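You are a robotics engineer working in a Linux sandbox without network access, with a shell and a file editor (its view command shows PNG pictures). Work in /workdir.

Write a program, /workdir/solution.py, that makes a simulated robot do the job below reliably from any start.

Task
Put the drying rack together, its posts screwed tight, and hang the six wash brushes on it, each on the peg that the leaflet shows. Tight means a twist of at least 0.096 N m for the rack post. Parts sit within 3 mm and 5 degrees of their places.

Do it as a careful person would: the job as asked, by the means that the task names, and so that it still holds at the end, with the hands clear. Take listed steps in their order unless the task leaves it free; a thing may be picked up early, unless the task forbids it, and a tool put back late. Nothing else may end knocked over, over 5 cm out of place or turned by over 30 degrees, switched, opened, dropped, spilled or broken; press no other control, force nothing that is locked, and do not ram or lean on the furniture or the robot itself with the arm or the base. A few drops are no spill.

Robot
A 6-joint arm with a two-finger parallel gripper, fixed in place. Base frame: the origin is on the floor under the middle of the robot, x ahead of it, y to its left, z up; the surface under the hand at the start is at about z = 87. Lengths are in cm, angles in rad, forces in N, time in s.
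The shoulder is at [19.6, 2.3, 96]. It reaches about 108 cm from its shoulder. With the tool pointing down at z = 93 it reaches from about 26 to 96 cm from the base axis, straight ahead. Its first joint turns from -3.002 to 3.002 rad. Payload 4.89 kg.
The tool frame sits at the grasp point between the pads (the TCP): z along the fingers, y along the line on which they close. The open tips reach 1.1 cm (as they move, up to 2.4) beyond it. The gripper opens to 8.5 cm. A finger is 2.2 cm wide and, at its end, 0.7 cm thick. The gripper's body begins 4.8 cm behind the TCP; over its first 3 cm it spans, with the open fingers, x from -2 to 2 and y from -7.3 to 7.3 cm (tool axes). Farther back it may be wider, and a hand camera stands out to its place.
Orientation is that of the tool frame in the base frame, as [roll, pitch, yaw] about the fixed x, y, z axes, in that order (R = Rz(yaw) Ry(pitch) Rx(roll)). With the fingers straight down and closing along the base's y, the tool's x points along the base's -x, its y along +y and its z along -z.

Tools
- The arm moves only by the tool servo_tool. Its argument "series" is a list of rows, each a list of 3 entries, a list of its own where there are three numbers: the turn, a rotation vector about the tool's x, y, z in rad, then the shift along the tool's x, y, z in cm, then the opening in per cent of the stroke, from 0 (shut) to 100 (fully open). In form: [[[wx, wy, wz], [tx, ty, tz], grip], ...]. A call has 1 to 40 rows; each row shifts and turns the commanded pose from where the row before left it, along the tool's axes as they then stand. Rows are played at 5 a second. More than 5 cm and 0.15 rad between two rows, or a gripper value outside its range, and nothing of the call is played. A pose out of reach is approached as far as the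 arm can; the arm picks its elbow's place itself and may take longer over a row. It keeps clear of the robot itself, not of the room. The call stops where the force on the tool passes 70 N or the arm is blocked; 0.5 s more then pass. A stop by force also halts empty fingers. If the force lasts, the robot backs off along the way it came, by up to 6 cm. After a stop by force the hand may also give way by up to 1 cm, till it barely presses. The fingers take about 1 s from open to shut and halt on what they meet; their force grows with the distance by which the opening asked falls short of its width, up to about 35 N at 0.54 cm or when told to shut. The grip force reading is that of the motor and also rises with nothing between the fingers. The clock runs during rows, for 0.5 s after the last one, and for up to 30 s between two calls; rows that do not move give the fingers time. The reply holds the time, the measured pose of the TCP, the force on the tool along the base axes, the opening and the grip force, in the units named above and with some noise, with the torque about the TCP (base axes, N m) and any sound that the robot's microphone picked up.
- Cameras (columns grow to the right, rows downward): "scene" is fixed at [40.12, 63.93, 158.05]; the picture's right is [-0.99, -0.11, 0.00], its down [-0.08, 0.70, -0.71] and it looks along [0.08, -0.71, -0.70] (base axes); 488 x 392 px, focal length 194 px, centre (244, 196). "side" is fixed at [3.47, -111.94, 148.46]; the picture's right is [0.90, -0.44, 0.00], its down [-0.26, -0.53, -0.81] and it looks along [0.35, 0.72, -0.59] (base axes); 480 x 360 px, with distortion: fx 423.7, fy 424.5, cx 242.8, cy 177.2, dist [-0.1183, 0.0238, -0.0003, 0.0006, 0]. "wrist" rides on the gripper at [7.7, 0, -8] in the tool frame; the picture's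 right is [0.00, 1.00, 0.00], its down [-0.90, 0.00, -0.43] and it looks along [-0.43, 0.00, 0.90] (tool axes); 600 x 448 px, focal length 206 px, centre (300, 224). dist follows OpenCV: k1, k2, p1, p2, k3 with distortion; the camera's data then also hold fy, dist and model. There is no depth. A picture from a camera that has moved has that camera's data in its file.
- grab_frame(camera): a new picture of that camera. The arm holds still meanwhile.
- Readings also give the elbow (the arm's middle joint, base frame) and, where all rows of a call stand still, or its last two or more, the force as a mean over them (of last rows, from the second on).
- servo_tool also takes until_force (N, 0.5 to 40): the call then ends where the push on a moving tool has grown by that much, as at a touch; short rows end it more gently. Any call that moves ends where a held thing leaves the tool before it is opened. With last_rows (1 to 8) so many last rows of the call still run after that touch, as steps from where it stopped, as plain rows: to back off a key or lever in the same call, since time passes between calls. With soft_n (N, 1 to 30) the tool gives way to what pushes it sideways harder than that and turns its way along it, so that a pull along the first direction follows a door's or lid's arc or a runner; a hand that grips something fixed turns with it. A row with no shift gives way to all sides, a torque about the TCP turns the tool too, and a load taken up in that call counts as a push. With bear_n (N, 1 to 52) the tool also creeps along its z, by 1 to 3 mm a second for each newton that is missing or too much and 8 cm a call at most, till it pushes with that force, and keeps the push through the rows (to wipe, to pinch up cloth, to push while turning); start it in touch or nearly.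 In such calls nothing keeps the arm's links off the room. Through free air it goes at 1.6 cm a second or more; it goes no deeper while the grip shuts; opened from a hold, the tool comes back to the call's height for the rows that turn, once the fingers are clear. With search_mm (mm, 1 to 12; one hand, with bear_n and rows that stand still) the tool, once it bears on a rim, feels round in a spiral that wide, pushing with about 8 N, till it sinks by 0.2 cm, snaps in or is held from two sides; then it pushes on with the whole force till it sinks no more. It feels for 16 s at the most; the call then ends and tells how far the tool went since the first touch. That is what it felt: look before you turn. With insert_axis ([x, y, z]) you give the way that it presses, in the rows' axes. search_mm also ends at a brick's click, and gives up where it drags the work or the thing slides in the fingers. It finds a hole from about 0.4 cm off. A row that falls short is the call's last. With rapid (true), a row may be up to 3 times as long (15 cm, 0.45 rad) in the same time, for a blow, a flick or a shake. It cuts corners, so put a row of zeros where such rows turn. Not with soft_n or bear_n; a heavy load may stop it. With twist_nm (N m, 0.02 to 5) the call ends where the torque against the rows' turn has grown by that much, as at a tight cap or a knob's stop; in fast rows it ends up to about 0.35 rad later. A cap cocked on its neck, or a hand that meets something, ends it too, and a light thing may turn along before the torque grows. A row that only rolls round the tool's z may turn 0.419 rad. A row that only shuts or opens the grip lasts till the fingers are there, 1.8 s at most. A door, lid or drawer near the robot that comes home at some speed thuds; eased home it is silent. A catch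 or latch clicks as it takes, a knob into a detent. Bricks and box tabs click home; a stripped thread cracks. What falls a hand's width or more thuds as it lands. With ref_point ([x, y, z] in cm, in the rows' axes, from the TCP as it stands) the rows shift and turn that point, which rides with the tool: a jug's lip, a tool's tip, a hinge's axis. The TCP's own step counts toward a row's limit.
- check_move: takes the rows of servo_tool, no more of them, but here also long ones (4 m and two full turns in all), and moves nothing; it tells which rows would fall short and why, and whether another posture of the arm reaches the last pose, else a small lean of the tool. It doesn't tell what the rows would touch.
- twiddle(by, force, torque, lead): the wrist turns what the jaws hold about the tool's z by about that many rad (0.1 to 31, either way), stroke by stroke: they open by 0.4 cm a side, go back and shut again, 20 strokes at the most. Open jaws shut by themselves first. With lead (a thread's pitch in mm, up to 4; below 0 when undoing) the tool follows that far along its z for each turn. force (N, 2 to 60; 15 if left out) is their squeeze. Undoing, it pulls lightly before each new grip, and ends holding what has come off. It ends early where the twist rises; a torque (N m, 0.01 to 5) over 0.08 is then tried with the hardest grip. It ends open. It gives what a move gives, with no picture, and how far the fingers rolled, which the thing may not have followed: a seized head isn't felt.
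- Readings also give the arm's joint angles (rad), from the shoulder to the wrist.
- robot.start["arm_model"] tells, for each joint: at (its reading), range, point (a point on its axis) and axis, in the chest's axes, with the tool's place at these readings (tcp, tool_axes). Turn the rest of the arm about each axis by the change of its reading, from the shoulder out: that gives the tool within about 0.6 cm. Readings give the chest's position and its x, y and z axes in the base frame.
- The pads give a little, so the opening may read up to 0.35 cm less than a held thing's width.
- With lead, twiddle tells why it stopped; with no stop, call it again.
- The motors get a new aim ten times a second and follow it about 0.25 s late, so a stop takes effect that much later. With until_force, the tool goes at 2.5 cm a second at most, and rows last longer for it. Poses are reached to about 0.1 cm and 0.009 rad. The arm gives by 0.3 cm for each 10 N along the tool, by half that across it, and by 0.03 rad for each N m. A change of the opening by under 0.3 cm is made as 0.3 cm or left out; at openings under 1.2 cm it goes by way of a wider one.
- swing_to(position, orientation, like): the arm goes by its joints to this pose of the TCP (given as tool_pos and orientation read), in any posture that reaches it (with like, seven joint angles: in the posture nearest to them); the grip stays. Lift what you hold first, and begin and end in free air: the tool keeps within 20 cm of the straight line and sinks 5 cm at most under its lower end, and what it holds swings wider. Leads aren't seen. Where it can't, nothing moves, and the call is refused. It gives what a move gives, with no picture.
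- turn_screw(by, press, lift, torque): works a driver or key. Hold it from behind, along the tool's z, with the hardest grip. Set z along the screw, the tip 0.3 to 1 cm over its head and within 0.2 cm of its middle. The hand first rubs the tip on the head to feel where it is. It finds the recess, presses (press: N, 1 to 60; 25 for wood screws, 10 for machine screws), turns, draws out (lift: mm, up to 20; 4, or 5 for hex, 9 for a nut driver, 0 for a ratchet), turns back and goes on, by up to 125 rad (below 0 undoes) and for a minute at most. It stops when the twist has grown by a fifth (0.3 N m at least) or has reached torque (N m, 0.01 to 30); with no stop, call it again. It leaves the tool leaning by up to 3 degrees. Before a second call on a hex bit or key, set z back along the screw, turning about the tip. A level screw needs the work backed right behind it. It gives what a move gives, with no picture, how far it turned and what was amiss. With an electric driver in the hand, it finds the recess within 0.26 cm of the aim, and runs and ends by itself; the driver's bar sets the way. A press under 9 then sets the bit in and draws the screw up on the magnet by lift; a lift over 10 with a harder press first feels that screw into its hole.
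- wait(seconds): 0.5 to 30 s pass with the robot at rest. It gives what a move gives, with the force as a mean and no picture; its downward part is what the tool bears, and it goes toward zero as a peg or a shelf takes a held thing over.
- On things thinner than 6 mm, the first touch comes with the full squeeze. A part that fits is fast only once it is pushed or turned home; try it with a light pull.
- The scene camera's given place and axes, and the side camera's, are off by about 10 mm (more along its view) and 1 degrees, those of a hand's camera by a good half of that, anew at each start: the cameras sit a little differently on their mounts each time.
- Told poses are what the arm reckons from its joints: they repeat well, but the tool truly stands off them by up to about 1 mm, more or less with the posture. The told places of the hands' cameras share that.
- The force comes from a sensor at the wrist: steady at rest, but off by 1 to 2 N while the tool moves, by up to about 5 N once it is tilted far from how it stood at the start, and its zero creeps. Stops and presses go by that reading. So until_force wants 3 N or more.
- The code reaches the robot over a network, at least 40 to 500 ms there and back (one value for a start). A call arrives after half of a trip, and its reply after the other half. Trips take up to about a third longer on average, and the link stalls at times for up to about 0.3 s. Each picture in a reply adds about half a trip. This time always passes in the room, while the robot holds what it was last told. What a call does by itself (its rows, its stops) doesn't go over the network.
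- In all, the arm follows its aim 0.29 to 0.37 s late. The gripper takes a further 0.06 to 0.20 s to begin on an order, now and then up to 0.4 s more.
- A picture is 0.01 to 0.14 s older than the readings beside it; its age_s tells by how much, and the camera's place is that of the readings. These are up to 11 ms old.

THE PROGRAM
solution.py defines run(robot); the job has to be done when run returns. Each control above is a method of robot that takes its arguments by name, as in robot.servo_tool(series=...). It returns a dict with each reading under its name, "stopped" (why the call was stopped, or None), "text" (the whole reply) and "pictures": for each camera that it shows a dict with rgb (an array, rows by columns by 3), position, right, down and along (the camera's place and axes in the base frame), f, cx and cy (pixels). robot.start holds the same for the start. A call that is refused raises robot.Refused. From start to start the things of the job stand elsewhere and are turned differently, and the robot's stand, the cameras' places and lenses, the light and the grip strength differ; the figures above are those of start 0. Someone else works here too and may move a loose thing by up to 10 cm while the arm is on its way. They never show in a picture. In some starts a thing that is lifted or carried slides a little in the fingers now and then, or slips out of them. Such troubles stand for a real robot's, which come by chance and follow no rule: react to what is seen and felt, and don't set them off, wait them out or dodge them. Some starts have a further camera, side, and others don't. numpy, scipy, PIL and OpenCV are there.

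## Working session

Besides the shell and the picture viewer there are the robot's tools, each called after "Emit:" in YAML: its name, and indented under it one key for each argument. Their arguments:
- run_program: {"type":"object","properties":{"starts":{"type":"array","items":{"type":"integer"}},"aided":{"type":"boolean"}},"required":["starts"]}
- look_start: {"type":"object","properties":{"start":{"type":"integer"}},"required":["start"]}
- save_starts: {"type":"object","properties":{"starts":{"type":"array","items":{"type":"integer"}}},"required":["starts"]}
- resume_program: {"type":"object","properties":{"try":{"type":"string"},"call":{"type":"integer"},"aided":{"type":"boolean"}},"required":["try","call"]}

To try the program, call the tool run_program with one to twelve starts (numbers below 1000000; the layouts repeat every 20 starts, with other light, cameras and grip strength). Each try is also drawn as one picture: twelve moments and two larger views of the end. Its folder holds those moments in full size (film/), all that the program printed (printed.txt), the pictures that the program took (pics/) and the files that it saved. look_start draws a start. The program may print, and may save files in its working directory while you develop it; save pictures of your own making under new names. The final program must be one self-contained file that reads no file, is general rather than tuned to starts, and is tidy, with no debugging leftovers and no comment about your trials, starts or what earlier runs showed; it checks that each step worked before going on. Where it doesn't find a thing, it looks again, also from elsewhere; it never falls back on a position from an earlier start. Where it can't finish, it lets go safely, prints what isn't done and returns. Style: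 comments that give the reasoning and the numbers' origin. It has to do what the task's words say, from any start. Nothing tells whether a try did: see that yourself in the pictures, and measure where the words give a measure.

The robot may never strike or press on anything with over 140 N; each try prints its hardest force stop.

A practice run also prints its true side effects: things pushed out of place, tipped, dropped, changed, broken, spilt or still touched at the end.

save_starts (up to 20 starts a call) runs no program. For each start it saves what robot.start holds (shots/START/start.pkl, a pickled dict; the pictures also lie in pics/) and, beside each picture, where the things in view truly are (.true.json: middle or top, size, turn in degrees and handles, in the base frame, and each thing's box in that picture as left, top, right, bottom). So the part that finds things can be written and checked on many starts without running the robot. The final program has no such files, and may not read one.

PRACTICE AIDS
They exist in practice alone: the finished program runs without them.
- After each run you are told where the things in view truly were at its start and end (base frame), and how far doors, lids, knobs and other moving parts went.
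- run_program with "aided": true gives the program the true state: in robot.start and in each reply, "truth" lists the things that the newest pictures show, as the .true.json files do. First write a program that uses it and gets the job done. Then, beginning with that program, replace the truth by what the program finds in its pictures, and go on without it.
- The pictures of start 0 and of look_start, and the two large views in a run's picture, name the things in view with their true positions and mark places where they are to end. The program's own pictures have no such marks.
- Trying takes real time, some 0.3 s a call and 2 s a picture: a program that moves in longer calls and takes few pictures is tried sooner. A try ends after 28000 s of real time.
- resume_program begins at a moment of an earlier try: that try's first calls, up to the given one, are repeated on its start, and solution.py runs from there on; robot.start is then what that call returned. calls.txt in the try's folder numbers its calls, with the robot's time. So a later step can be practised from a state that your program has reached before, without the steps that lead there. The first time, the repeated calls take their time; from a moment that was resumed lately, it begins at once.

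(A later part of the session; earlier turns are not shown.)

View /workdir/runs/082_start483/film.png

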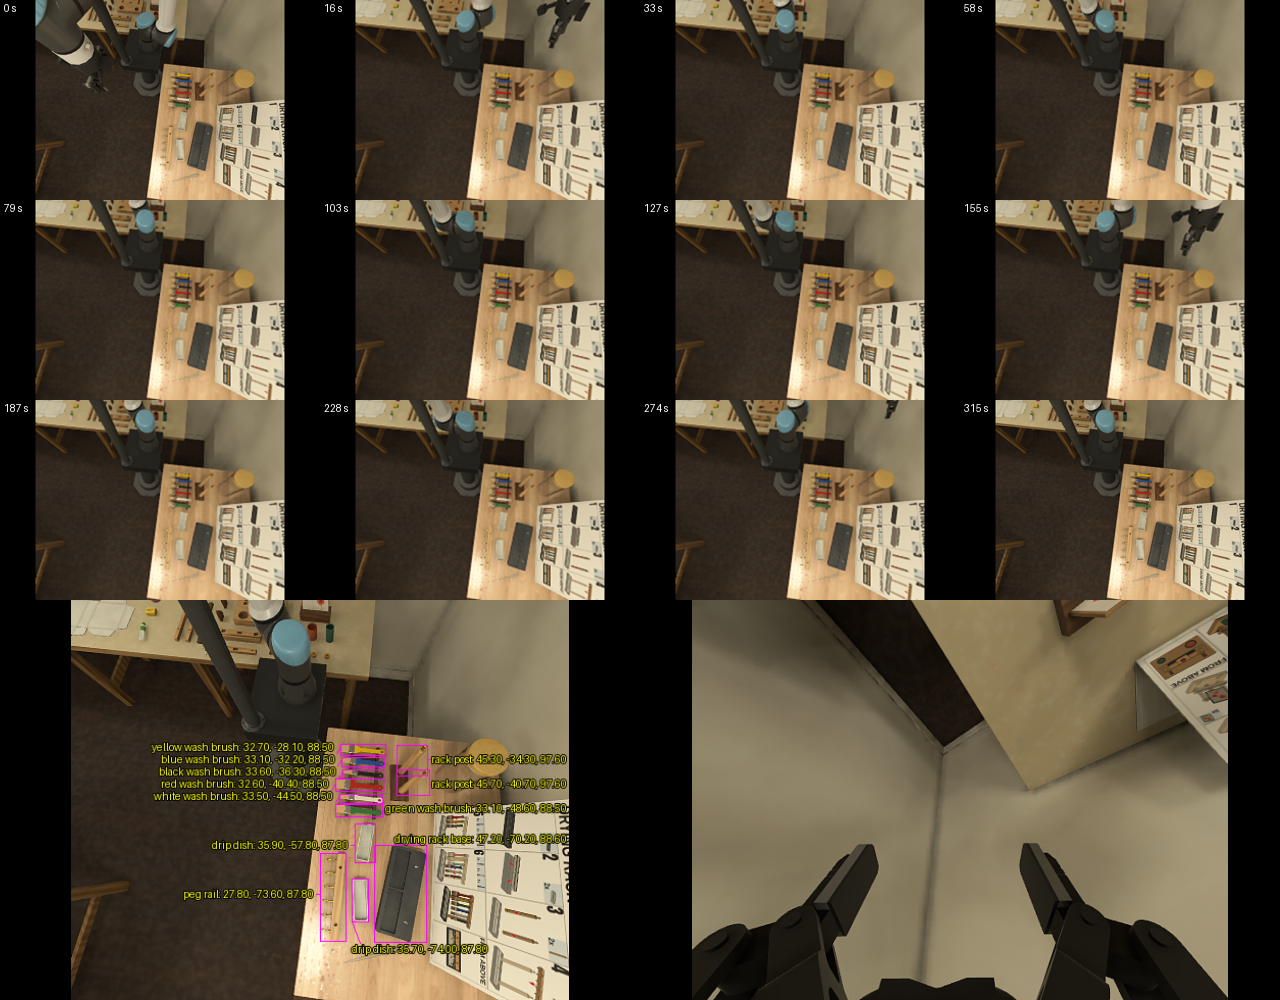

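```bash
cd /workdir && cat src/d_parts.py src/e_room.py src/c_search.py
```

```text
# ---------------------------------------------------------------------------------------------
# The parts. Sizes were measured in close pictures of them, in cm.
# ---------------------------------------------------------------------------------------------
WHITE = np.array([0.3, -0.15, 0.16])  # its tone, less that of the table


class Part:
    """What a kind of thing looks like, the boxes that it fills, and how it may be held.

    `paint` are points on its plain faces and `tint` is their tone less the table's. `rests` are
    the ways in which it lies on the table, the best first. `even` says that half a turn about z
    leaves it the same. `grain` is the step, in cm, of a search for it.
    """

    def __init__(self, name, edges, boxes, paint, tint, grips=(), rests=(np.eye(4),), even=False, grain=0.25):
        self.name, self.edges, self.boxes = name, Edges(edges), boxes
        self.paint, self.tint = np.array(paint, float), np.array(tint)
        self.grips, self.rests, self.even, self.grain = grips, rests, even, grain
        self.middle = (np.min(boxes, axis=(0, 1)) + np.max(boxes, axis=(0, 1))) / 2
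        self.size = np.ptp(boxes, axis=(0, 1))

    def likeness(self, tones):
        """Shade changes brightness by a half, and glare takes a tone a good part of the way to white."""
        spread = np.r_[0.5, np.full(2, 0.07 + 0.25 * norm(self.tint[1:]))]
        tints = (self.tint, self.tint + 0.3 * (WHITE - self.tint))
        return np.exp(-0.5 * np.minimum(*((((tones - tint) / spread) ** 2).sum(-1) for tint in tints)))

    def astray(self, A, B):
        """How far the part at pose A is from filling its place at pose B."""
        return norm(apply(A, self.paint)[:, None] - apply(B, self.paint), axis=2).min(1).max()

    def blocks(self, T):
        return [block(low, high, T) for low, high in self.boxes]


class Grip:
    """The tool's pose T in a part's axes, with the widths that go with it.

    In `frame` the fingers close along y, lean about y and reach down to the point `low`. They
    come open by `opening` from `clear` cm away, and then are told the width `shut`. A `rough`
    grip may roll the part as it shuts, so it only serves to lay that part down properly.
    """

    def __init__(self, low, width, opening, lean=0.0, flip=0.0, shut=0.0, clear=5.0, frame=np.eye(4), rough=False):
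        tips = shift(*low) @ shift(z=1.1 * abs(np.sin(lean)))
        self.place = apply(frame, low)
        self.T = frame @ tips @ spin(Y, lean) @ spin(Z, flip) @ DOWN @ shift(z=-tip_reach(width))
        self.width, self.opening, self.shut, self.clear, self.rough = width, opening, shut, clear, rough


FLIPS = (0.0, np.pi)  # the camera to one side or the other
LEANS = (0.0, 0.35, -0.35)  # leaning gains 7 cm of reach
ROUND = np.radians([0, 30, -30, 60, -60, 90, -90, 120, -120, 150, -150, 180])

# Base: origin under its middle, x to the right as seen from the front, y toward the studs. It
# is wider than the gripper opens, so it is held by the wall between its recesses, as near to its
# middle as the fingers fit; once the dishes are in, their end walls are pinched with it.
BASE_TOP, STUD_TOP, RECESS_FLOOR = 2.0, 3.2, 1.3
STUDS = ((-7.6, 2.4), (7.6, 2.4))
RECESSES = ((-5.8, -1.7), (5.8, -1.7))
BASE = Part(
    "base",
    np.vstack([prism(oblong(24.4, 9.8, 0.62), 0.4, BASE_TOP, pitch=0.3)]  # it stands on feet
              + [outline(oblong(11.16, 4.14, 0, x, y)[::-1], BASE_TOP, side=0.8, pitch=0.3) for x, y in RECESSES]
              + [rod((x, y, BASE_TOP + 0.1), (x, y, STUD_TOP - 0.2), 0.22, pitch=0.1) for x, y in STUDS]),
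    [((-12.2, -4.9, 0), (12.2, 4.9, BASE_TOP))]
    + [((x - 0.25, y - 0.25, BASE_TOP), (x + 0.25, y + 0.25, STUD_TOP)) for x, y in STUDS],
    box(np.linspace(-11, 11, 23), (1.0, 1.6, 3.2, 4.2, -4.3), (BASE_TOP,)), (-0.6, -0.17, 0.21),
    [Grip((-0.97, 0, RECESS_FLOOR + 0.12), 0.44, 2.5, flip=flip, clear=4.0, frame=spin(Z, np.pi / 2))
     for flip in FLIPS],
    grain=0.4)
FILLED_BASE_GRIPS = [Grip((-1.7, 0, RECESS_FLOOR + 0.5), 0.9, 2.8, lean, flip, clear=4.0, frame=spin(Z, np.pi / 2))
                     for lean in (0, 0.2, -0.2) for flip in FLIPS]

# Dish: origin under its middle, x along it. It is held across its width, or, where the fingers
# don't fit round it, by one of its walls. The tips stay above the recess, which is 0.7 cm deep.
DISH_TOP = 1.7
DISH = Part(
    "dish",
    np.vstack([outline(oblong(11.0, 4.0, 0.5), DISH_TOP, side=1.4), outline(oblong(10.9, 3.9, 0.5), 0.05, -1, side=1.4),
               outline(oblong(10.5, 3.5, 0.28)[::-1], DISH_TOP, side=1.4)]),
    [((-5.5, -2, 0), (5.5, 2, DISH_TOP))],
    box(np.linspace(-4.5, 4.5, 13), (-1, 0, 1), (1.0,)), (0.3, -0.16, 0.18),
    [Grip((x, 0, 0.9), 4.0, 5.4, lean, flip, shut=3.6) for x in (0, 2.5, -2.5) for lean in LEANS for flip in FLIPS]
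    + [Grip((0, y, 0.9), 0.25, 1.6, lean, flip, frame=spin(Z, k * np.pi / 2))
       for k, y in ((0, 1.87), (2, 1.87), (1, 5.37), (3, 5.37)) for lean in (0, 0.2, -0.2) for flip in FLIPS],
    [np.eye(4), shift(z=2.0) @ spin(X, np.pi / 2)], even=True, grain=0.2)

# Post: origin in the middle of its foot, z up to the brass pin. Standing, it is taken from above,
# as deep as its pin allows; lying, it is taken from the side, with the camera toward its foot.
POST_SHOULDER, POST_TOP = 16.8, 18.8
PIN = rod((0, 0, POST_SHOULDER + 0.2), (0, 0, POST_TOP - 0.4), 0.38, pitch=0.1)
POST_ENDS = Edges(PIN, rod((0, 0, 0.1), (0, 0, 1.5), 0.99, pitch=0.1))
POST = Part(
    "post",
    np.vstack([rod((0, 0, 1.5), (0, 0, POST_SHOULDER - 0.2), 0.99),
               outline(circle(0, 0, 0.895), POST_SHOULDER, side=3, pitch=0.1),
               # The brass foot mirrors what is near, so either of its ends may be the clearer edge.
               outline(circle(0, 0, 1.0), 1.45, 0, side=3, pitch=0.1),
               outline(circle(0, 0, 0.98), 0, -1, side=3, pitch=0.1),
               PIN, outline(circle(0, 0, 0.26), POST_TOP, side=1, pitch=0.1)]),
    [((-0.95, -0.95, 0), (0.95, 0.95, POST_SHOULDER)), ((-0.38, -0.38, POST_SHOULDER), (0.38, 0.38, POST_TOP))],
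    box((0,), (0,), np.linspace(1, 16, 31)), (-0.4, 0.09, -0.19),
    [Grip((0, 0, POST_SHOULDER - 4.2), 2.0, 3.6, flip=flip, clear=7.2) for flip in ROUND]
    + [Grip((x, 0, -0.8), 2.0, 3.0, lean, flip, frame=spin(Y, -np.pi / 2))
       for flip in FLIPS[::-1] for x in (12, 9, 15, 6, 3) for lean in (0.35, 0.6, 0.1, -0.5)],
    [shift(z=1.0) @ spin(Y, np.pi / 2)])

# Holder: a slab with two pins, on which the posts stand at first.
HOLDER_TOP = 1.2
HOLDER = Part(
    "holder", prism(oblong(12.0, 5.6), 0, HOLDER_TOP),
    [((-6, -2.8, 0), (6, 2.8, HOLDER_TOP)), ((-3.5, -0.3, 0), (3.5, 0.3, 2.3))],
    box(np.linspace(-5.3, 5.3, 11), (-2, 2), (HOLDER_TOP,)), (-0.85, 0.155, -0.1), even=True, grain=0.3)

# Rail: origin under the middle of the bar, x along it, the pegs pointing to -y. A finger fits
# between two pegs.
RAIL_TOP, RAIL_HALF, PEG_HEIGHT, PEG_LENGTH = 1.6, 1.2, 0.8, 3.1
PEGS = [(k - 2.5) * 3.8 for k in range(6)]
PEG = np.vstack([rod((0, 0, 0.3), (0, 0, 2.5), 0.19), rod((0, 0, 2.75), (0, 0, 3.07), 0.29, 0.12, pitch=0.1),
                 outline(circle(0, 0, 0.29), 2.73, side=0.5, pitch=0.12)])
RAIL = Part(
    "rail",
    np.vstack([prism(oblong(23.0, 2 * RAIL_HALF), 0.02, RAIL_TOP)]
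              + [outline(circle(x, 0, 0.46), RAIL_TOP, pitch=0.1) for x, _ in STUDS]
              + [moved(shift(x, -RAIL_HALF, PEG_HEIGHT) @ spin(X, np.pi / 2), PEG) for x in PEGS]),
    [((-11.5, -RAIL_HALF, 0), (11.5, RAIL_HALF, RAIL_TOP))]
    + [((x - 0.2, -RAIL_HALF - PEG_LENGTH, 0.6), (x + 0.2, -RAIL_HALF, 1.0)) for x in PEGS],
    box(np.linspace(-6, 6, 13), (-0.6, 0, 0.6), (RAIL_TOP,)), (0.14, 0.01, -0.06),
    [Grip((x, 0, 0.28), 2.4, 4.0, lean, flip) for x in (0, 3.8, -3.8) for lean in (0, 0.25, -0.25) for flip in FLIPS],
    [np.eye(4), shift(z=RAIL_HALF) @ spin(X, -np.pi / 2)])

# Brush: origin in the middle of its eye, x from the bristles to the eye, z through the flat side.
# At first the brushes lie across the two bars of a rest.
BRUSH_HALF, EYE_RADIUS, ON_REST = 0.33, 0.51, 1.55
REST_BARS = [((x - 0.5, -2.2, -ON_REST), (x + 0.5, 2.2, -0.35)) for x in (-1.15, -9.65)]


def brush(colour, width, length, tint):
    end, half = 0.94 - length, width / 2
    root, ferrule = end + 2.78, end + 4.62
    flank = np.array([(ferrule, half - 0.03), (ferrule + 0.55, half - 0.03), (ferrule + 2.05, 0.63),
                      (-4.5, 0.685), (-2.05, 0.59), (-0.52, 0.72)])
    handle = np.vstack([flank * (1, -1), arc(0, 0, 0.87, -2.2, 2.2)[1:-1], flank[::-1]])
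    bristles = [(root, half - 0.04), (end, half - 0.06), (end, 0.06 - half), (root, 0.04 - half)]
    edges = [prism(handle, -BRUSH_HALF, BRUSH_HALF, closed=False, pitch=0.15),
             prism(circle(0, 0, EYE_RADIUS)[::-1], -BRUSH_HALF, BRUSH_HALF, pitch=0.08),
             outline(bristles, 0.1, closed=False)]
    for turn in (np.eye(4), spin(X, np.pi)):  # the ferrule's ends on each face and flank, and the handle's end
        edges += [moved(turn, outline([(x, -half), (x, half)], 0.31, closed=False)) for x in (root, ferrule)]
        edges += [moved(turn @ spin(X, np.pi / 2), outline([(x, -0.27), (x, 0.27)], y, closed=False, pitch=0.1))
                  for x, y in ((root, half), (ferrule, half), (0.87, 0))]
    boxes = [((ferrule + 1.3, -0.7, -BRUSH_HALF), (0.9, 0.7, BRUSH_HALF)),
             ((end, -half, -BRUSH_HALF), (ferrule + 1.3, half, BRUSH_HALF))]
    # The handle's belly is gripped with a lean: hanging it, the hand then points a little down,
    # which keeps the wrist off its straight, singular posture. On the table the tips go less deep.
    grips = [Grip((x, 0, low), 1.37, 2.7, lean)
             for x in (-4.5, -3.0) for low in (-0.88, -0.2) for lean in (0.35, 0.5, 0.2, 0.65)]
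    grips += [Grip((x, 0, -0.2), 1.37, 2.7, lean, flip)
              for x in (-4.5, -2.2) for lean in (0, -0.35, 0.35) for flip in FLIPS]
    paint = box(np.linspace(ferrule + 0.5, -1, 20), (-0.25, 0.25), (0,))
    return Part(colour + " brush", np.vstack(edges), boxes, paint, tint, grips,
                [shift(z=BRUSH_HALF), shift(z=1.0) @ spin(X, np.pi / 2)])


# In the order in which the leaflet shows them on the pegs, from left to right: widest first.
BRUSHES = [brush("red", 3.4, 15.1, (-0.75, 1.05, 0.02)), brush("yellow", 3.0, 14.7, (-0.42, 0.04, -1.4)),
           brush("green", 2.6, 14.3, (-0.6, -0.78, -0.26)), brush("blue", 2.2, 13.9, (-0.58, -0.67, 0.78)),
           brush("white", 1.8, 13.5, (0.3, -0.14, 0.14)), brush("black", 1.4, 13.1, (-1.15, -0.11, 0.16))]

# Seats in the base's axes.
DISH_SEATS = [shift(x, y, RECESS_FLOOR) for x, y in RECESSES]
POST_SEATS = [shift(x, y, BASE_TOP) for x, y in STUDS]
RAIL_SEAT = shift(0, STUDS[0][1], BASE_TOP + POST_SHOULDER)
# Seats in the rail's axes: eye up, flat side to the front, and half way along the peg, as in the
# leaflet. The brushes' weight tips the rail, which swings them back a little: hence the 0.12 cm.
BRUSH_SEATS = [pose((x, -RAIL_HALF - PEG_LENGTH / 2 - 0.12, PEG_HEIGHT), np.c_[Z, -X, -Y]) for x in PEGS]
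EYE_PLAY = 0.3  # cm by which a brush's eye hangs below the middle of its peg
RAIL_PLAY = 0.09  # rad by which its holes let the rail tip over the front of the posts' shoulders
SHOULDER_FRONT = shift(y=-0.9)  # in the rail's axes


def tipped_seat(angle):
    return RAIL_SEAT @ SHOULDER_FRONT @ spin(X, angle) @ inv(SHOULDER_FRONT)


# ---------------------------------------------------------------------------------------------
# Keeping clear: the arm is a set of spheres, what stands about is a set of boxes.
# ---------------------------------------------------------------------------------------------
# The robot's own camera mast and its head, triangulated in pictures of the scene camera. The
# mast is 4 cm thick, and the arm refuses to come within 1.5 cm of it.
MAST = [block((-13.2, -20.4, 80), (-6.2, -13.4, 160)), block((-11, -21, 151), (3, -7, 162))]
PAST_MAST = -1.78  # rad: with the first joint over this, the elbow passes beside the mast


def hand_spheres(width):
    """Rows of x, y, z and radius, in the tool's axes: fingers, links, body and camera."""
    half, tip = width / 2, tip_reach(width)
    finger = [(x, half + 0.4, tip - back, 0.42) for x in (-0.75, 0, 0.75) for back in (0.38, 1.2)]
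    finger += [(x, half + 0.65, tip - 1.45, 0.6) for x in (-0.4, 0.4)]  # the rib on its back
    finger += [(0, half + 1.0, tip - 2.6, 1.2), (0, half + 1.5, tip - 4.5, 1.8),
               (0, half / 2 + 3.0, -4.6, 2.2), (0, 4.3, -7.0, 2.5)]
    body = [(0, 0, -7.6, 3.0), (0, 0, -11.0, 4.2), (0, 0, -15.0, 4.2), (0, 0, -19.0, 4.5),
            (8.3, 0, -9.3, 2.9), (5.0, 0, -11.5, 2.2)]
    return np.vstack([finger, np.multiply(finger, (1, -1, 1, 1)), body])


def frame_points(blocks):
    """Spheres of no size over the boxes' edges and faces: they stand for a part that moves."""
    points = np.vstack([apply(middle, box(*[np.linspace(-h, h, 2 + int(2 * h / 1.7)) for h in half]))
                        for middle, half in blocks])
    return np.c_[points, np.zeros(len(points))]


class Room:
    """Gaps between the arm, with what it holds, and a set of boxes, the first being the table."""

    MARGINS = (1.2, 0.55)  # cm, wished for and least: rows cut corners, and places are known only so well

    def __init__(self, arm, blocks, load=None, width=None):
        self.arm = arm
        self.reserve = 0.0  # rad that the joints keep in hand, beyond the least
        blocks = blocks + MAST
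        self.into = np.array([inv(middle) for middle, _ in blocks])
        self.half = np.array([half for _, half in blocks])
        self.hand = hand_spheres(arm.width if width is None else width)
        if load is not None:
            self.hand = np.vstack([self.hand, load])

    def distances(self, spheres):
        """The gap from each box to the nearest of these spheres."""
        out = np.abs(spheres[:, :3] @ self.into[:, :3, :3].transpose(0, 2, 1)
                     + self.into[:, None, :3, 3]) - self.half[:, None]
        return (norm(np.maximum(out, 0), axis=2) + np.minimum(out.max(2), 0) - spheres[:, 3]).min(1)

    def grounded(self, T, z):
        """The pose moved up or down till the lowest point of the hand and its load is at height z."""
        return shift(z=z - (apply(T, self.hand[:, :3])[:, 2] - self.hand[:, 3]).min()) @ T

    def gaps(self, T):
        """The gap to each box and the joint angles; None for a pose that the arm can't take, or
        only with its elbow or its wrist all but straight."""
        q = self.arm.chain.joints(T)
        if q is None or min(self.arm.chain.spare(q) - 0.03, q[2] - 0.28, abs(np.sin(q[4])) - 0.15) < self.reserve:
            return None, None
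        hand = np.c_[apply(T, self.hand[:, :3]), self.hand[:, 3]]
        return self.distances(np.vstack([hand, self.arm.chain.spheres(T, q)])), q

    def gap(self, *poses):
        """The least gap at these poses; far below zero if one of them is out of reach. The table
        is known to within 0.1 cm, so any gap to it counts as ample."""
        least = np.inf
        for T in poses:
            gaps = self.gaps(T)[0]
            if gaps is None or gaps[0] < 0:
                return -100.0
            least = min(least, gaps[1:].min())
        return least

    def passes(self, start, goal, least):
        last = self.arm.chain.joints(start)
        for T in self.arm.way(start, goal, stride=1.2, swing=0.08):
            gaps, q = self.gaps(T)
            if gaps is None or (gaps < least).any() or (last is not None and np.abs(q - last).max() > 0.5):
                return False
            last = q
        return True

    def path(self, start, goal, heights, stations):
        """The shortest clear way: straight, or backing off, rising and passing by a station."""
        here, there = self.gaps(start)[0], self.gaps(goal)[0]
        if there is None or there.min() < -0.1:
            return None
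        # The hand may leave, or come to, a box that is nearer than the margin, but no nearer.
        nearest = there if here is None else np.minimum(here, there)
        nearest[-len(MAST):] = np.minimum(nearest[-len(MAST):], 0.15)  # its boxes include a margin

        def raised(T, z):
            return pose((T[0, 3], T[1, 3], max(T[2, 3], z)), T[:3, :3])

        ways = []
        for z, back, fore in itertools.product([0, *heights], (0, 6), (0, 6)):
            leave, come = start @ shift(z=-back), goal @ shift(z=-fore)
            a, b = raised(leave, z), raised(come, z)
            middles = [[], [pose(a[:3, 3], b[:3, :3])], [pose(b[:3, 3], a[:3, :3])]]
            for x, y in stations:
                spot = (x, y, max(a[2, 3], b[2, 3]))
                middles.append([pose(spot, a[:3, :3]), pose(spot, b[:3, :3])])
            ways += [[start, leave, a, *middle, b, come, goal] for middle in middles]
        ways = [[start] + [b for a, b in zip(way, way[1:]) if not np.allclose(a, b)] for way in ways]
        ways.sort(key=lambda way: sum(apart(a, b) + 2.0 for a, b in zip(way, way[1:])))
        known = {}

        def clear(a, b, margin):
            key = a.tobytes(), b.tobytes(), margin
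            if key not in known:
                known[key] = self.passes(a, b, np.minimum(nearest, margin) - 0.15)
            return known[key]

        return next((way[1:] or [goal] for margin in self.MARGINS for way in ways
                     if all(clear(a, b, margin) for a, b in zip(way, way[1:]))), None)


def hand_turn(side, tilt=0.0):
    """Fingers down with the camera toward the heading `side`, then tipped toward the camera."""
    return spin(Z, side) @ spin(Y, -tilt) @ DOWN


def gaze(mount, target, turn, distance):
    """The tool's pose that shows the target 15 degrees over the picture's middle, off the fingers."""
    sight = apply(mount, distance * np.array([0, -np.sin(0.26), np.cos(0.26)]))
    return pose(np.asarray(target) - turn[:3, :3] @ sight, turn[:3, :3])


def edge_field(rgb):
    """For each pixel how sure an edge is (0 to 1) and, as an angle doubled, which way it faces."""
    smooth = cv2.GaussianBlur(rgb, (0, 0), 0.7)
    light = cv2.GaussianBlur(rgb.mean(2), (0, 0), 2.5) + 25.0
    change = (cv2.Sobel(smooth, -1, 1, 0) + 1j * cv2.Sobel(smooth, -1, 0, 1)) / 8
    grey = change.mean(2, keepdims=True)
    doubled = ((grey + 2.0 * (change - grey)) ** 2).mean(2) / light ** 2
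    return doubled / (np.abs(doubled) + 0.035 ** 2)


def peaks(score, size):
    """The indices of the highest local maxima, best first."""
    found = np.argwhere((score == maximum_filter(score, size, mode="wrap")) & (score > -0.15))
    return found[np.argsort(-score[tuple(found.T)])[:40]]


def grid(centre, half, pitch, z):
    ticks = np.arange(-half, half, pitch)
    x, y = np.meshgrid(centre[0] + ticks, centre[1] + ticks)
    return np.dstack([x, y, np.full_like(x, z)])


def search_lying(part, lying, views, centre, half):
    """Likely poses of a part that rests as `lying` has it, but anywhere and turned any way.

    The views are redrawn as a plan at the height of the part's upper edges, and the part's
    drawing, edges and paint, is slid and turned over that plan.
    """
    pitch = part.grain
    table = moved(lying, part.edges.table)
    place, way, radius = table[:, :3], table[:, 3:6], table[:, 12]
    place = place + radius[:, None] * unit(np.cross(way, Z))
    upper = (np.abs(way[:, 2]) < 0.5) & ((radius != 0) | (table[:, 8] > 0.5) | (table[:, 11] > 0.3))
    place, way = place[upper], way[upper]
    middle = np.r_[(place.min(0) + place.max(0))[:2] / 2, 0]
    paint = apply(lying, part.paint) - middle
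    place = place - middle

    places = grid(centre, half, pitch, place[:, 2].mean())
    plan, cover = np.zeros(places.shape, np.float32), np.zeros(places.shape[:2], np.float32)
    for view in views:
        rgb = view.colours(places)
        shown = cv2.erode(view.shows(places).astype(np.uint8), np.ones((5, 5), np.uint8))
        field = edge_field(rgb)
        plan += shown[..., None] * np.dstack([field.real, field.imag, part.likeness(tone(rgb) - view.wood) - 1])
        cover += shown
    plan /= np.maximum(cover, 1)[..., None]

    reach = int(norm(place[:, :2], axis=1).max() / pitch) + 2
    plan = cv2.copyMakeBorder(plan, reach, reach, reach, reach, cv2.BORDER_CONSTANT)
    span = np.pi if part.even else 2 * np.pi
    yaws = np.linspace(0, span, int(span * reach / 2.5), endpoint=False)
    scores = np.zeros((len(yaws), *cover.shape), np.float32)
    for k, yaw in enumerate(yaws):
        drawing = np.zeros((2 * reach + 1, 2 * reach + 1, 3), np.float32)
        facing = -np.exp(2j * (np.arctan2(way[:, 1], way[:, 0]) + yaw)) / len(place)
        for points, layer, value in ((place, 0, facing.real), (place, 1, facing.imag), (paint, 2, 0.5 / len(paint))):
            cell = np.rint(apply(spin(Z, yaw), points) / pitch).astype(int) + reach
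            np.add.at(drawing, (cell[:, 1], cell[:, 0], layer), value)
        scores[k] = cv2.matchTemplate(plan, drawing, cv2.TM_CCORR)
    return [level(*places[row, column, :2], 0, yaws[k]) @ pose(-middle) @ lying
            for k, row, column in peaks(scores, (9, 15, 15))]


def search_standing(radius, low, high, views, centre, half):
    """Likely places of an upright rod: where both its flanks lie on edges in all the views."""
    places = grid(centre, half, 0.25, 0.0)
    total, cover = np.zeros(places.shape[:2]), np.zeros(places.shape[:2])
    for view in views:
        field = edge_field(view.rgb)
        field = np.dstack([field.real, field.imag, view.free()]).astype(np.float32)
        flank = radius * unit(np.cross(places - view.camera[:3, 3], Z))
        for side in (-1, 1):
            ends = [view.pixels(places + side * flank + z * Z) for z in (low, high)]
            run = (ends[1] - ends[0]) @ (1, 1j)
            facing = -np.conj(run / np.maximum(np.abs(run), 20)) ** 2
            for z in np.linspace(low, high, 8):
                seen = view.colours(places + side * flank + z * Z, field)
                total += seen[..., 2] * ((seen[..., 0] + 1j * seen[..., 1]) * facing).real
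                cover += seen[..., 2]
    score = total / np.maximum(cover, 0.7 * 16 * len(views))
    return [places[row, column, :2] for row, column in peaks(score, 9)]


def search_leaning(views, centre, half):
    """Likely poses of a post that leans on something. Sloping rods are drawn at random and scored by
    their flanks and colour; the better ones are then shaken into place, in ever sharper pictures."""
    random, count = np.random.default_rng(0), 800 * half ** 2
    feet = centre + random.uniform((-half, -half, 0.5), (half, half, 3.0), (count, 3))
    rise, way = random.uniform(0.2, 0.98, count), random.uniform(0, 2 * np.pi, count)
    axes = np.c_[np.sqrt(1 - rise ** 2)[:, None] * np.c_[np.cos(way), np.sin(way)], rise]
    rods = np.stack([feet, feet + POST_SHOULDER * axes])[:, :, None]  # ends, rods, tries of each, coordinates
    fields = [(edge_field(view.rgb), POST.likeness(tone(view.rgb) - view.wood) - 1) for view in views]
    for blur, kept in ((2.5, 8000), (2.0, 4000), (1.5, 2000), (1.0, 1000), (0.7, 500), (0.5, 500)):
        total, cover = np.zeros((2, *rods.shape[1:3]))
        for view, (edges, colour) in zip(views, fields):
            field = np.dstack([edges.real * blur ** 0.7, edges.imag * blur ** 0.7, colour]).astype(np.float32)
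            field = np.dstack([cv2.GaussianBlur(field, (0, 0), blur), view.free()])
            flank = 0.99 * unit(np.cross(rods[0] - view.camera[:3, 3], rods[1] - rods[0]))
            for side in (-1, 0, 1):
                foot, top = view.pixels(rods + side * flank)
                facing = -np.conj(unit(top - foot) @ (1, 1j)) ** 2
                for along in np.linspace(0.05, 0.95, 7):
                    pixels = (foot + along * (top - foot)).reshape(100, -1, 2)
                    seen = view.sample(pixels, field).reshape(*total.shape, 4)
                    total += seen[..., 3] * ((seen[..., :2] @ (1, 1j) * facing).real if side else seen[..., 2])
                    cover += seen[..., 3]
        score = total / np.maximum(cover, 0.7 * 21 * len(views)) - (rods[1, ..., 2] - rods[0, ..., 2] < 2.5)
        order = np.argsort(-score.max(1))[:kept]
        best = rods[:, order, score.argmax(1)[order]]
        shake = 0.25 * blur * np.linspace(0, 1, 40)[:, None] ** 0.3  # the first try stays as it is
        rods = best[:, :, None] + shake * random.normal(size=(2, kept, 40, 3))
        rods[1] = rods[0] + POST_SHOULDER * unit(rods[1] - rods[0])
    distinct = []
    for rod in best.transpose(1, 0, 2):
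        if all(norm(rod - other, axis=1).max() > 3 for other in distinct):
            distinct.append(rod)
    return [post_pose(foot, top - foot) for foot, top in distinct]


def post_pose(foot, axis):
    """A post is the same all round. Its x is taken to point down, so that its side grips come from above."""
    level_side = unit(np.cross(Z, axis))
    return pose(foot, np.c_[np.cross(level_side, unit(axis)), level_side, unit(axis)])
```

```bash
cd /workdir && cat src/f_bench.py
```

```text
# ---------------------------------------------------------------------------------------------
# The bench: what is known to be where, how to get about, and how to look for things.
# ---------------------------------------------------------------------------------------------
# A doubt of a pose is four numbers: sideways and up in cm, tilt and turn in rad. One view tells
# little about depth, so a thing whose height is known is fitted in its plane only.
IN_PLANE = (0.4, 0.0, 0.0, 0.04)
TABLE = 87.0  # the height that the task gives; a touch finds it exactly


def raised(T, height):
    return shift(z=height) @ T


class Thing:
    def __init__(self, part):
        self.part = part
        self.T = None  # where it was last seen
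        self.lost = True  # it isn't known to be there now
        self.seat = None  # its pose in the base's axes, once it is seen in its place
        self.tight = False  # of a post: the twist was felt
        self.tried = []  # the grips that have been tried on it
        self.missed = []  # the places on it where the fingers have failed since it was last held

    @property
    def middle(self):
        return apply(self.T, self.part.middle)


class Bench:
    def __init__(self, robot):
        self.robot, self.arm = robot, Arm(robot)
        self.lens = None
        self.base, self.rail, self.holder = Thing(BASE), Thing(RAIL), Thing(HOLDER)
        self.dishes, self.posts = [Thing(DISH), Thing(DISH)], [Thing(POST), Thing(POST)]
        self.brushes = [Thing(part) for part in BRUSHES]
        self.things = [self.base, *self.posts, self.holder, *self.dishes, self.rail, *self.brushes]
        self.flat = [*self.dishes, self.rail, *self.brushes]  # these are long in x, and can land on edge
        self.held = self.grip = self.hold = None  # the thing in the hand, and the tool in its axes
        self.rest_bars = {}
        self.forget_desk()

    def forget_desk(self):
        """Until the desk is found, the whole table counts as filled to the leaflet's height, 26.5 cm."""
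        self.desk, self.base.lost = shift(z=TABLE), True
        self.fixtures = [block((-200, -200, -50), (200, 200, 27.5), self.desk)]

    @property
    def table(self):
        return self.desk[2, 3]

    def on_table(self, T):
        return level(*T[:2, 3], self.table, heading(T))

    def inward(self, place):
        """The heading from a place to the arm's foot: the camera's easiest side."""
        return bearing(self.arm.chain.foot[:2] - place[:2])

    def outward(self, place, angle):
        """The turn that leans the fingers at a place away from the foot, and so brings the wrist nearer."""
        return spin(apply(spin(Z, self.inward(place)), Y), angle)

    def from_front(self, place):
        """The side, counted from the inward one, that is the desk's front."""
        return wrap(heading(self.desk) - np.pi / 2 - self.inward(place))

    # Getting about.

    def blocks(self, *without):
        return [one for thing in self.things if thing.T is not None and thing not in without
                for one in thing.part.blocks(thing.T)]

    def room(self, *without, width=None, loaded=True):
        """The room without some things; leaving out the base leaves out what sits on it."""
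        if self.base in without:
            without += tuple(thing for thing in self.things if thing.seat is not None)
        load = frame_points(self.held.part.blocks(inv(self.hold))) if self.held and loaded else None
        blocks = self.fixtures + sum(self.rest_bars.values(), []) + self.blocks(self.held, *without)
        return Room(self.arm, blocks, load, width)

    def way_to(self, goal):
        foot = self.arm.chain.foot
        middle = bearing(goal[:3, 3] + self.arm.aim[:3, 3] - 2 * foot)
        # Stations: before the base and its left end, at an easy reach, and before either end of the way.
        stations = [*apply(self.desk, [(0, -12, 0), (-12, -8, 0)])[:, :2],
                    foot[:2] + 50 * np.array([np.cos(middle), np.sin(middle)]),
                    *(T[:2, 3] - 12 * self.desk[:2, 1] for T in (self.arm.aim, goal))]
        return self.room().path(self.arm.aim, goal, self.table + np.array([6, 8, 11, 15, 20, 25, 31]), stations)

    def travel(self, goal, **pace):
        way = self.way_to(goal)
        if way is None:
            raise Trouble("no clear way leads to %s" % np.round(goal[:3, 3]))
        self.arm.go(*way, **pace)

    # Looking.

    def snap(self):
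        picture = self.robot.grab_frame(camera="wrist")["pictures"]["wrist"]
        if self.lens is None:
            self.lens = Lens(inv(self.arm.T) @ told_camera(picture))
        # The picture's axes are given more finely than the tool's angles.
        hand = pose(self.arm.T[:3, 3], (told_camera(picture) @ inv(self.lens.told))[:3, :3])
        if self.held:
            self.held.T = hand @ inv(self.hold)
        return View(picture, hand, self.arm.width, self.lens)

    def view_from(self, goal):
        """A view from this pose, or from as near to it as an empty hand gets. None if no way leads there."""
        way = self.way_to(goal)
        if way is None:
            return None
        try:
            self.arm.go(*way)
        except Trouble:
            if self.held:
                raise
        return self.snap()

    def look(self, target, distance, sides, tilt=0.0, most=1):
        """Views of a place from the first `most` of these sides that the arm can get to. The
        sides count from the inward one; where the arm is too short, the hand leans outward."""
        views, inward = [], self.inward(target)
        for side in sides:
            room = self.room()
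            turns = (self.outward(target, away) @ hand_turn(inward + side, tilt) for away in (0.0, 0.2, 0.4, 0.6))
            poses = (gaze(self.lens.mount, target, turn, distance) for turn in turns)
            taken = (self.view_from(T) for T in poses if room.gap(T, raised(T, -2)) > 2.0)
            views += itertools.islice(filter(None, taken), 1)
            if len(views) == most:
                break
        return views

    def measure(self, thing, T, views, doubt, pivot=None):
        """Fit a thing near T. The doubt holds about its middle, or, as six numbers, in the axes
        of a given pivot. The posts and the rail, once seated, count as part of the base."""
        part = thing.part
        if pivot is None:
            pivot, doubt = pose(part.middle, T[:3, :3].T), np.array(doubt)[[0, 0, 1, 2, 2, 3]]
        places = {other: other.T for other in self.things if not other.lost or other is self.base}
        places.update({other: T @ other.seat for other in self.things if thing is self.base and other.seat is not None})
        places[thing] = T
        joined = [other for other in (*self.posts, self.rail) if thing is self.base and other.seat is not None]
        pairs = []
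        for piece in [thing] + joined:
            edges = Edges(moved(inv(T @ pivot) @ places[piece], piece.part.edges.table))
            screens = sum((other.part.blocks(place) for other, place in places.items() if other is not piece), [])
            pairs += [(edges, view.behind(screens)) for view in views]
        found = fit(pairs, T @ pivot, doubt)
        found.T = found.T @ inv(pivot)
        paint = apply(found.T, part.paint)
        agree = [one for _, view in pairs[:len(views)]
                 for one in part.likeness(tone(view.colours(paint)) - view.wood)[view.shows(paint)]]
        found.likeness = np.sum(agree) / max(len(agree), 4)
        return found

    def follow(self, thing, views, guesses, pivot=None):
        """Fit a thing from pairs of a pose and a doubt, the likeliest first. A later one counts only if it
        fits clearly better: the fits of a thing that stood still differ by up to 0.07, or a few points."""
        best = None
        for T, doubt in guesses:
            found = self.measure(thing, T, views, doubt, pivot)
            if best is None or (found.score > best.score + 0.08 and found.hits > best.hits + 6):
                best = found
        return best

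    def settle(self, thing, T):
        """Note where a thing is. What sits on the base goes with it, and a brush that lies at
        the rest's height tells where the rest's bars are."""
        thing.T, thing.lost = T, False
        for other in self.things:
            if thing is self.base and other.seat is not None:
                other.T = T @ other.seat
        if thing in self.brushes and lean(T) < 0.03 and abs(T[2, 3] - self.table - ON_REST) < 0.15:
            self.rest_bars.setdefault(thing, [block(low, high, T) for low, high in REST_BARS])

    def plausible(self, thing, T):
        """On the desk, not one of the leaflet's drawings, and not in the place of its twin."""
        middle = apply(T, thing.part.middle)
        x, y, _ = apply(inv(self.desk), middle)
        if thing.part is POST:  # it can lean on the leaflet
            y = apply(inv(self.desk) @ T, POST.paint)[:, 1].min()
        twins = [other for other in self.things if other.part is thing.part and other is not thing and not other.lost]
        return (-55 < x < 35 and -35 < y < (5.5 if abs(x) < 18 else 28)
                and all(norm((twin.middle - middle)[:2]) > 1.7 for twin in twins))

    def spot(self, thing, views, centre, half, rests, doubt=IN_PLANE):
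        """The fits that a search of these views leads to, best first. A rest of None is upright."""
        fits = []
        for rest in rests:
            if rest is None:
                places = search_standing(0.99, self.table + 4, self.table + 16, views, centre, half)
                guesses = [shift(x, y, self.table + HOLDER_TOP) for x, y in places]
            else:
                guesses = search_lying(thing.part, raised(rest, self.table), views, centre, half)
            guesses = [T for T in guesses if self.plausible(thing, T)][:6]
            fits += [self.measure(thing, T, views, doubt) for T in guesses]
        return sorted((found for found in fits if self.plausible(thing, found.T)), key=lambda found: -found.merit)

    # Finding the desk, and the camera's true place.

    def sight_base(self, view, centre, half):
        """The base as one view shows it, while the camera's place is still in doubt."""
        guesses = search_lying(BASE, shift(z=self.table), [view], centre, half)[:4]
        fits = []
        for T in guesses + [self.base.T] * (not self.base.lost):
            T = self.measure(self.base, T, [view], (1.2, 2.0, 0.015, 0.03)).T
            fits.append(self.measure(self.base, T, [view], (0.1, 0.1, 0.1, 0.01, 0.01, 0.01), np.eye(4)))
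        return max([found for found in fits if found.count > 200], key=lambda found: found.merit, default=Fit(None))

    def sweep(self, direction):
        """A view outward from 50 cm off the foot, high over whatever stands on the table."""
        place = self.arm.chain.foot * (1, 1, 0) + (50 * np.cos(direction), 50 * np.sin(direction), self.table + 31)
        return self.view_from(pose(place) @ hand_turn(direction + np.pi, -0.35))

    def find_desk(self):
        foot = self.arm.chain.foot
        swing = PAST_MAST - self.arm.reply["joint angles"][0]
        if swing > 0:  # with its elbow caught behind the mast, the arm can't rise
            self.arm.go(pose(foot) @ spin(Z, swing) @ pose(-foot) @ self.arm.T)
        first = bearing(self.arm.T[:3, 3] - foot)
        self.base.lost = True
        for swing in (0.0, 0.5, -0.5, 1.0, -1.0, 1.5, -1.5, 2.0, -2.0):
            view = self.sweep(first + swing)
            if view is None:
                continue
            eye, along = view.camera[:3, 3], view.camera[:3, 2]
            found = self.sight_base(view, eye + along * (self.table - eye[2]) / along[2], 45)
            if found.merit > 0.45:
                view = self.sweep(bearing(found.T[:3, 3] - foot)) or view
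                found = self.sight_base(view, found.T[:3, 3], 20)
            if found.merit > 0.55:
                break
        else:
            raise Trouble("the rack's base is nowhere to be seen")
        self.set_desk(self.on_table(found.T))
        self.calibrate_camera()

    def set_desk(self, T):
        """The desk's axes are those of the base as first found, at T, with y away from the robot.
        Box in the table, the wall and the leaflet, which leans back at 53 degrees from just behind
        the base. Until the survey, all to the left of the base counts as high as a post."""
        self.settle(self.base, T)
        self.desk = desk = T if apply(inv(T), self.arm.chain.foot)[1] < 0 else T @ spin(Z, np.pi)
        self.fixtures = [block((-200, -32, -50), (200, 40, 0), desk), block((-200, 28, 0), (200, 60, 100), desk),
                         block((-27, 0, -20), (27, 36, 0), desk @ shift(y=6) @ spin(X, np.radians(53))),
                         block((-55, -14, 0), (-16, 30, 20.5), desk)]

    def calibrate_camera(self):
        """Sight the base from several sides, tilts and distances; from afar first, as the
        camera's error may put the base 3 cm from where it seems to be."""
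        base, views = self.base, []
        for distance, tilt, sides, most in ((32, 0.0, (0, 1.6, -1.6, 0.9, -0.9), 3), (28, 0.45, (0.3, -0.8, 1.2), 1),
                                            (18, 0.0, (-1.2, 1.2, 0, 2.0, -2.0), 2), (18, 0.45, (0.8, -0.5, 0), 1),
                                            (20, -0.25, (0, 0.8, -0.8), 1)):
            new = self.look(base.middle - 3 * self.desk[:3, 1], distance, sides, tilt, most)
            sightings = [(view, self.sight_base(view, base.middle, 16)) for view in new]
            sightings = self.sight_again(views, 0.4) + [pair for pair in sightings if pair[1].merit > 0.55]
            views = [view for view, _ in sightings]
            if len(sightings) >= 2:
                last = sightings[-1][1].T
                self.settle(base, calibrate(self.lens, level(*last[:2, 3], base.T[2, 3], heading(last)), sightings)[0])
                self.desk = raised(self.desk, base.T[2, 3] - self.table)
        self.lens.doubt_px = 4
        sightings = self.sight_again(views, 0.2)
        T, agreeing = calibrate(self.lens, base.T, sightings) if len(sightings) >= 5 else (None, 0)
        if agreeing < 5:
            self.lens = Lens(self.lens.told)
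            self.sweep(bearing(self.arm.T[:3, 3] - self.arm.chain.foot))  # back up over everything, to begin anew
            self.forget_desk()
            raise Trouble("only %d views of the base agree" % agreeing)
        self.set_desk(T)
        # The views leave the height in doubt by 0.2 cm, and with it the camera's own; a touch doesn't.
        self.set_desk(calibrate(self.lens, raised(T, self.touch_base()), sightings, 0.01)[0])

    def sight_again(self, views, doubt):
        fits = [fit([(BASE.edges, view)], self.base.T, np.repeat([doubt, doubt / 40], 3)) for view in views]
        return [(view, found) for view, found in zip(views, fits) if found.merit > 0.55]

    def touch_base(self):
        """How much higher than it looks a light touch finds the base's top, between the studs."""
        tips = tip_reach(self.arm.fingers(1.4))
        place = apply(self.base.T, (0, STUDS[0][1], BASE_TOP + tips))
        room, poses = self.room(), (pose(place) @ hand_turn(self.inward(place) + side) for side in ROUND)
        at = next((T for T in poses if room.gap(raised(T, 1.5), raised(T, 4)) > 1.0), None)
        if at is None:
            return 0.0
        self.travel(raised(at, 1.5))
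        touched = self.arm.feel(raised(at, -0.8), 4.0, stride=0.15)
        higher = self.arm.T[2, 3] - at[2, 3]
        self.arm.go(raised(at, 4))
        if not touched or higher > 0.7:
            raise Trouble("the base's top is not felt where it is seen")
        return higher

    # Finding the things.

    def overview(self, side=0.0):
        """Views of the desk's middle and of its left, from 40 cm and from the front."""
        views = []
        for place, swing in (((-2, -10, 0), 0.0), ((-26, -8, 0), 0.0), ((-18, -6, 0), -1.0)):
            target = apply(self.desk, place)
            front = self.from_front(target) + swing + side
            views += self.look(target, 40, (front, front + 0.5, front - 0.5, 0.0))
        return views

    def review(self, views, centre, half):
        """Check the loose things that these views show, and search them for those that are missing."""
        loose = [thing for thing in self.things if thing.seat is None and thing not in (self.base, self.held)]
        for thing in loose:
            if not thing.lost:
                found = self.measure(thing, thing.T, views, IN_PLANE)
                thing.lost = found.count > 100 and not found.good
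        for thing in loose:
            if thing.lost:
                rest = None if thing in self.posts else shift(z=ON_REST) if thing in self.brushes else np.eye(4)
                fits = self.spot(thing, views, centre, half, [rest])
                if fits and fits[0].merit > 0.52:
                    self.settle(thing, fits[0].T)

    def survey(self):
        self.review(self.overview(), apply(self.desk, (-12, -8, 0)), 36)
        for post in self.posts:
            if post.lost:
                self.find(post)
        # Behind the posts, 6 cm or more from them, stands a jar that is 18 cm high.
        behind = max(apply(inv(self.desk), post.middle)[1] for post in self.posts) + 5.0
        self.fixtures[-1] = block((-55, behind, 0), (-22, 30, 18.2), self.desk)
        for twins in (self.dishes, self.posts):
            twins.sort(key=lambda thing: np.inf if thing.lost else thing.middle @ self.desk[:3, 0])

    def find(self, thing):
        """Look for a thing that may not be where it was: first round there, then all over the desk."""
        part, last = thing.part, thing.T
        rests = [raised(rest, z) for rest in part.rests for z in (0.0, 1.3)] + [None] * (part is POST)
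        for attempt in range(4):
            round_there = attempt % 2 == 0 and last is not None
            if round_there:
                centre, half = np.r_[thing.middle[:2], self.table], 22
                views = self.look(centre, 34, np.array([0.8, -0.8, 0, 0.4, -0.4]) + 0.3 * attempt, -0.1, 2)
            else:
                centre, half = apply(self.desk, (-10, -5, 0)), 42
                views = self.overview(0.35 * (attempt - 1))
            if not views:
                continue
            fits = []
            if last is not None:
                fits = [self.follow(thing, views, [(last, (far, far, 0.1 * far, 0.1 * far)) for far in (0.5, 1.2)])]
            if all(found.merit < 0.58 for found in fits):
                fits += self.spot(thing, views, centre, half, rests, (0.6, 0.8, 0.1, 0.05))
            if all(found.merit < 0.58 for found in fits) and part is POST and round_there:
                leaning = [T for T in search_leaning(views, centre, 14) if self.plausible(thing, T)]
                fits += [self.end_for_end(thing, T, views) for T in leaning[:3]]
            guesses = [found.T for found in sorted(fits, key=lambda found: -found.merit) if found.merit > 0.2]
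            for _ in range(2):
                if not guesses:
                    break
                thing.T = guesses[0]
                near = [norm(apply(T, part.middle) - thing.middle) < 6 for T in guesses]
                tilt = -0.25 if thing.middle[2] < self.table + 5 else -0.5
                close = self.look(thing.middle, 22, (0.8, -0.8, 0, 1.6, -1.6), tilt, 2) or views
                found = self.tumbled(thing, list(itertools.compress(guesses, near))[:3], views, close)
                if found.merit > 0.5:
                    self.settle(thing, self.levelled(thing, found, close).T)
                    return self.review(views, centre, half)
                guesses = [T for T, tried in zip(guesses, near) if not tried]
            thing.T = last
        raise Missing("the %s is nowhere to be seen" % part.name)

    def tumbled(self, thing, guesses, views, close):
        """Fit a thing that may have fallen on or against something: as guessed, and unless that
        fits well, also rolled and pitched."""
        best, middle = Fit(None), pose(thing.part.middle)
        for pitch, roll in itertools.product((0, 0.3, -0.3), (0, 0.5, -0.5, 1.0, -1.0)):
            for T in guesses:
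                start = T @ middle @ spin(Y, pitch) @ spin(X, roll) @ inv(middle)
                found = self.measure(thing, start, views + close, (0.5, 0.8, 0.2, 0.05))
                found = self.measure(thing, found.T, close, (0.2, 0.2, 0.05, 0.02))
                if found.merit > best.merit + 0.03:
                    best = found
            if best.merit > 0.62 or thing not in self.flat:
                break
        if thing.part is POST and best.T is not None and lean(best.T) > 0.15:
            best = self.measure(thing, self.end_for_end(thing, best.T, views + close).T, close, (0.2, 0.2, 0.05, 0.02))
        return best

    def end_for_end(self, post, T, views):
        """A fallen post's flanks fit anywhere along it, and either way round: its pin and its foot decide."""
        def merit(found):
            ends = rate([(POST_ENDS, view) for view in views], found.T)
            return found.score + ends.hits / max(ends.count, 1)

        starts = (post_pose(apply(T, POST.middle), way * T[:3, 2]) @ shift(z=along - POST.middle[2])
                  for way in (1, -1) for along in np.arange(-3.6, 3.7, 0.4))
        return max((self.measure(post, start, views, (0.2, 0.2, 0.05, 0.02)) for start in starts), key=merit)

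    def levelled(self, thing, found, views):
        """The same fit with the thing lying flat or standing upright, unless that fits worse."""
        if thing is self.base and found.T[2, 3] < self.table + 0.35:  # on a dish it would be 0.65 higher
            return Fit(self.on_table(found.T))
        middle = pose(apply(found.T, thing.part.middle))
        for rest in [np.eye(4), *thing.part.rests]:
            up = found.T[:3, :3] @ rest[2, :3]
            if up[2] > 0.97:
                T = middle @ spin(unit(np.cross(up, Z)), np.arccos(min(up[2], 1))) @ inv(middle) @ found.T
                flat = self.measure(thing, T, views, (0.15, 0.15, 0.0, 0.02))
                if flat.merit > found.merit - 0.03:
                    return flat
        return found
```

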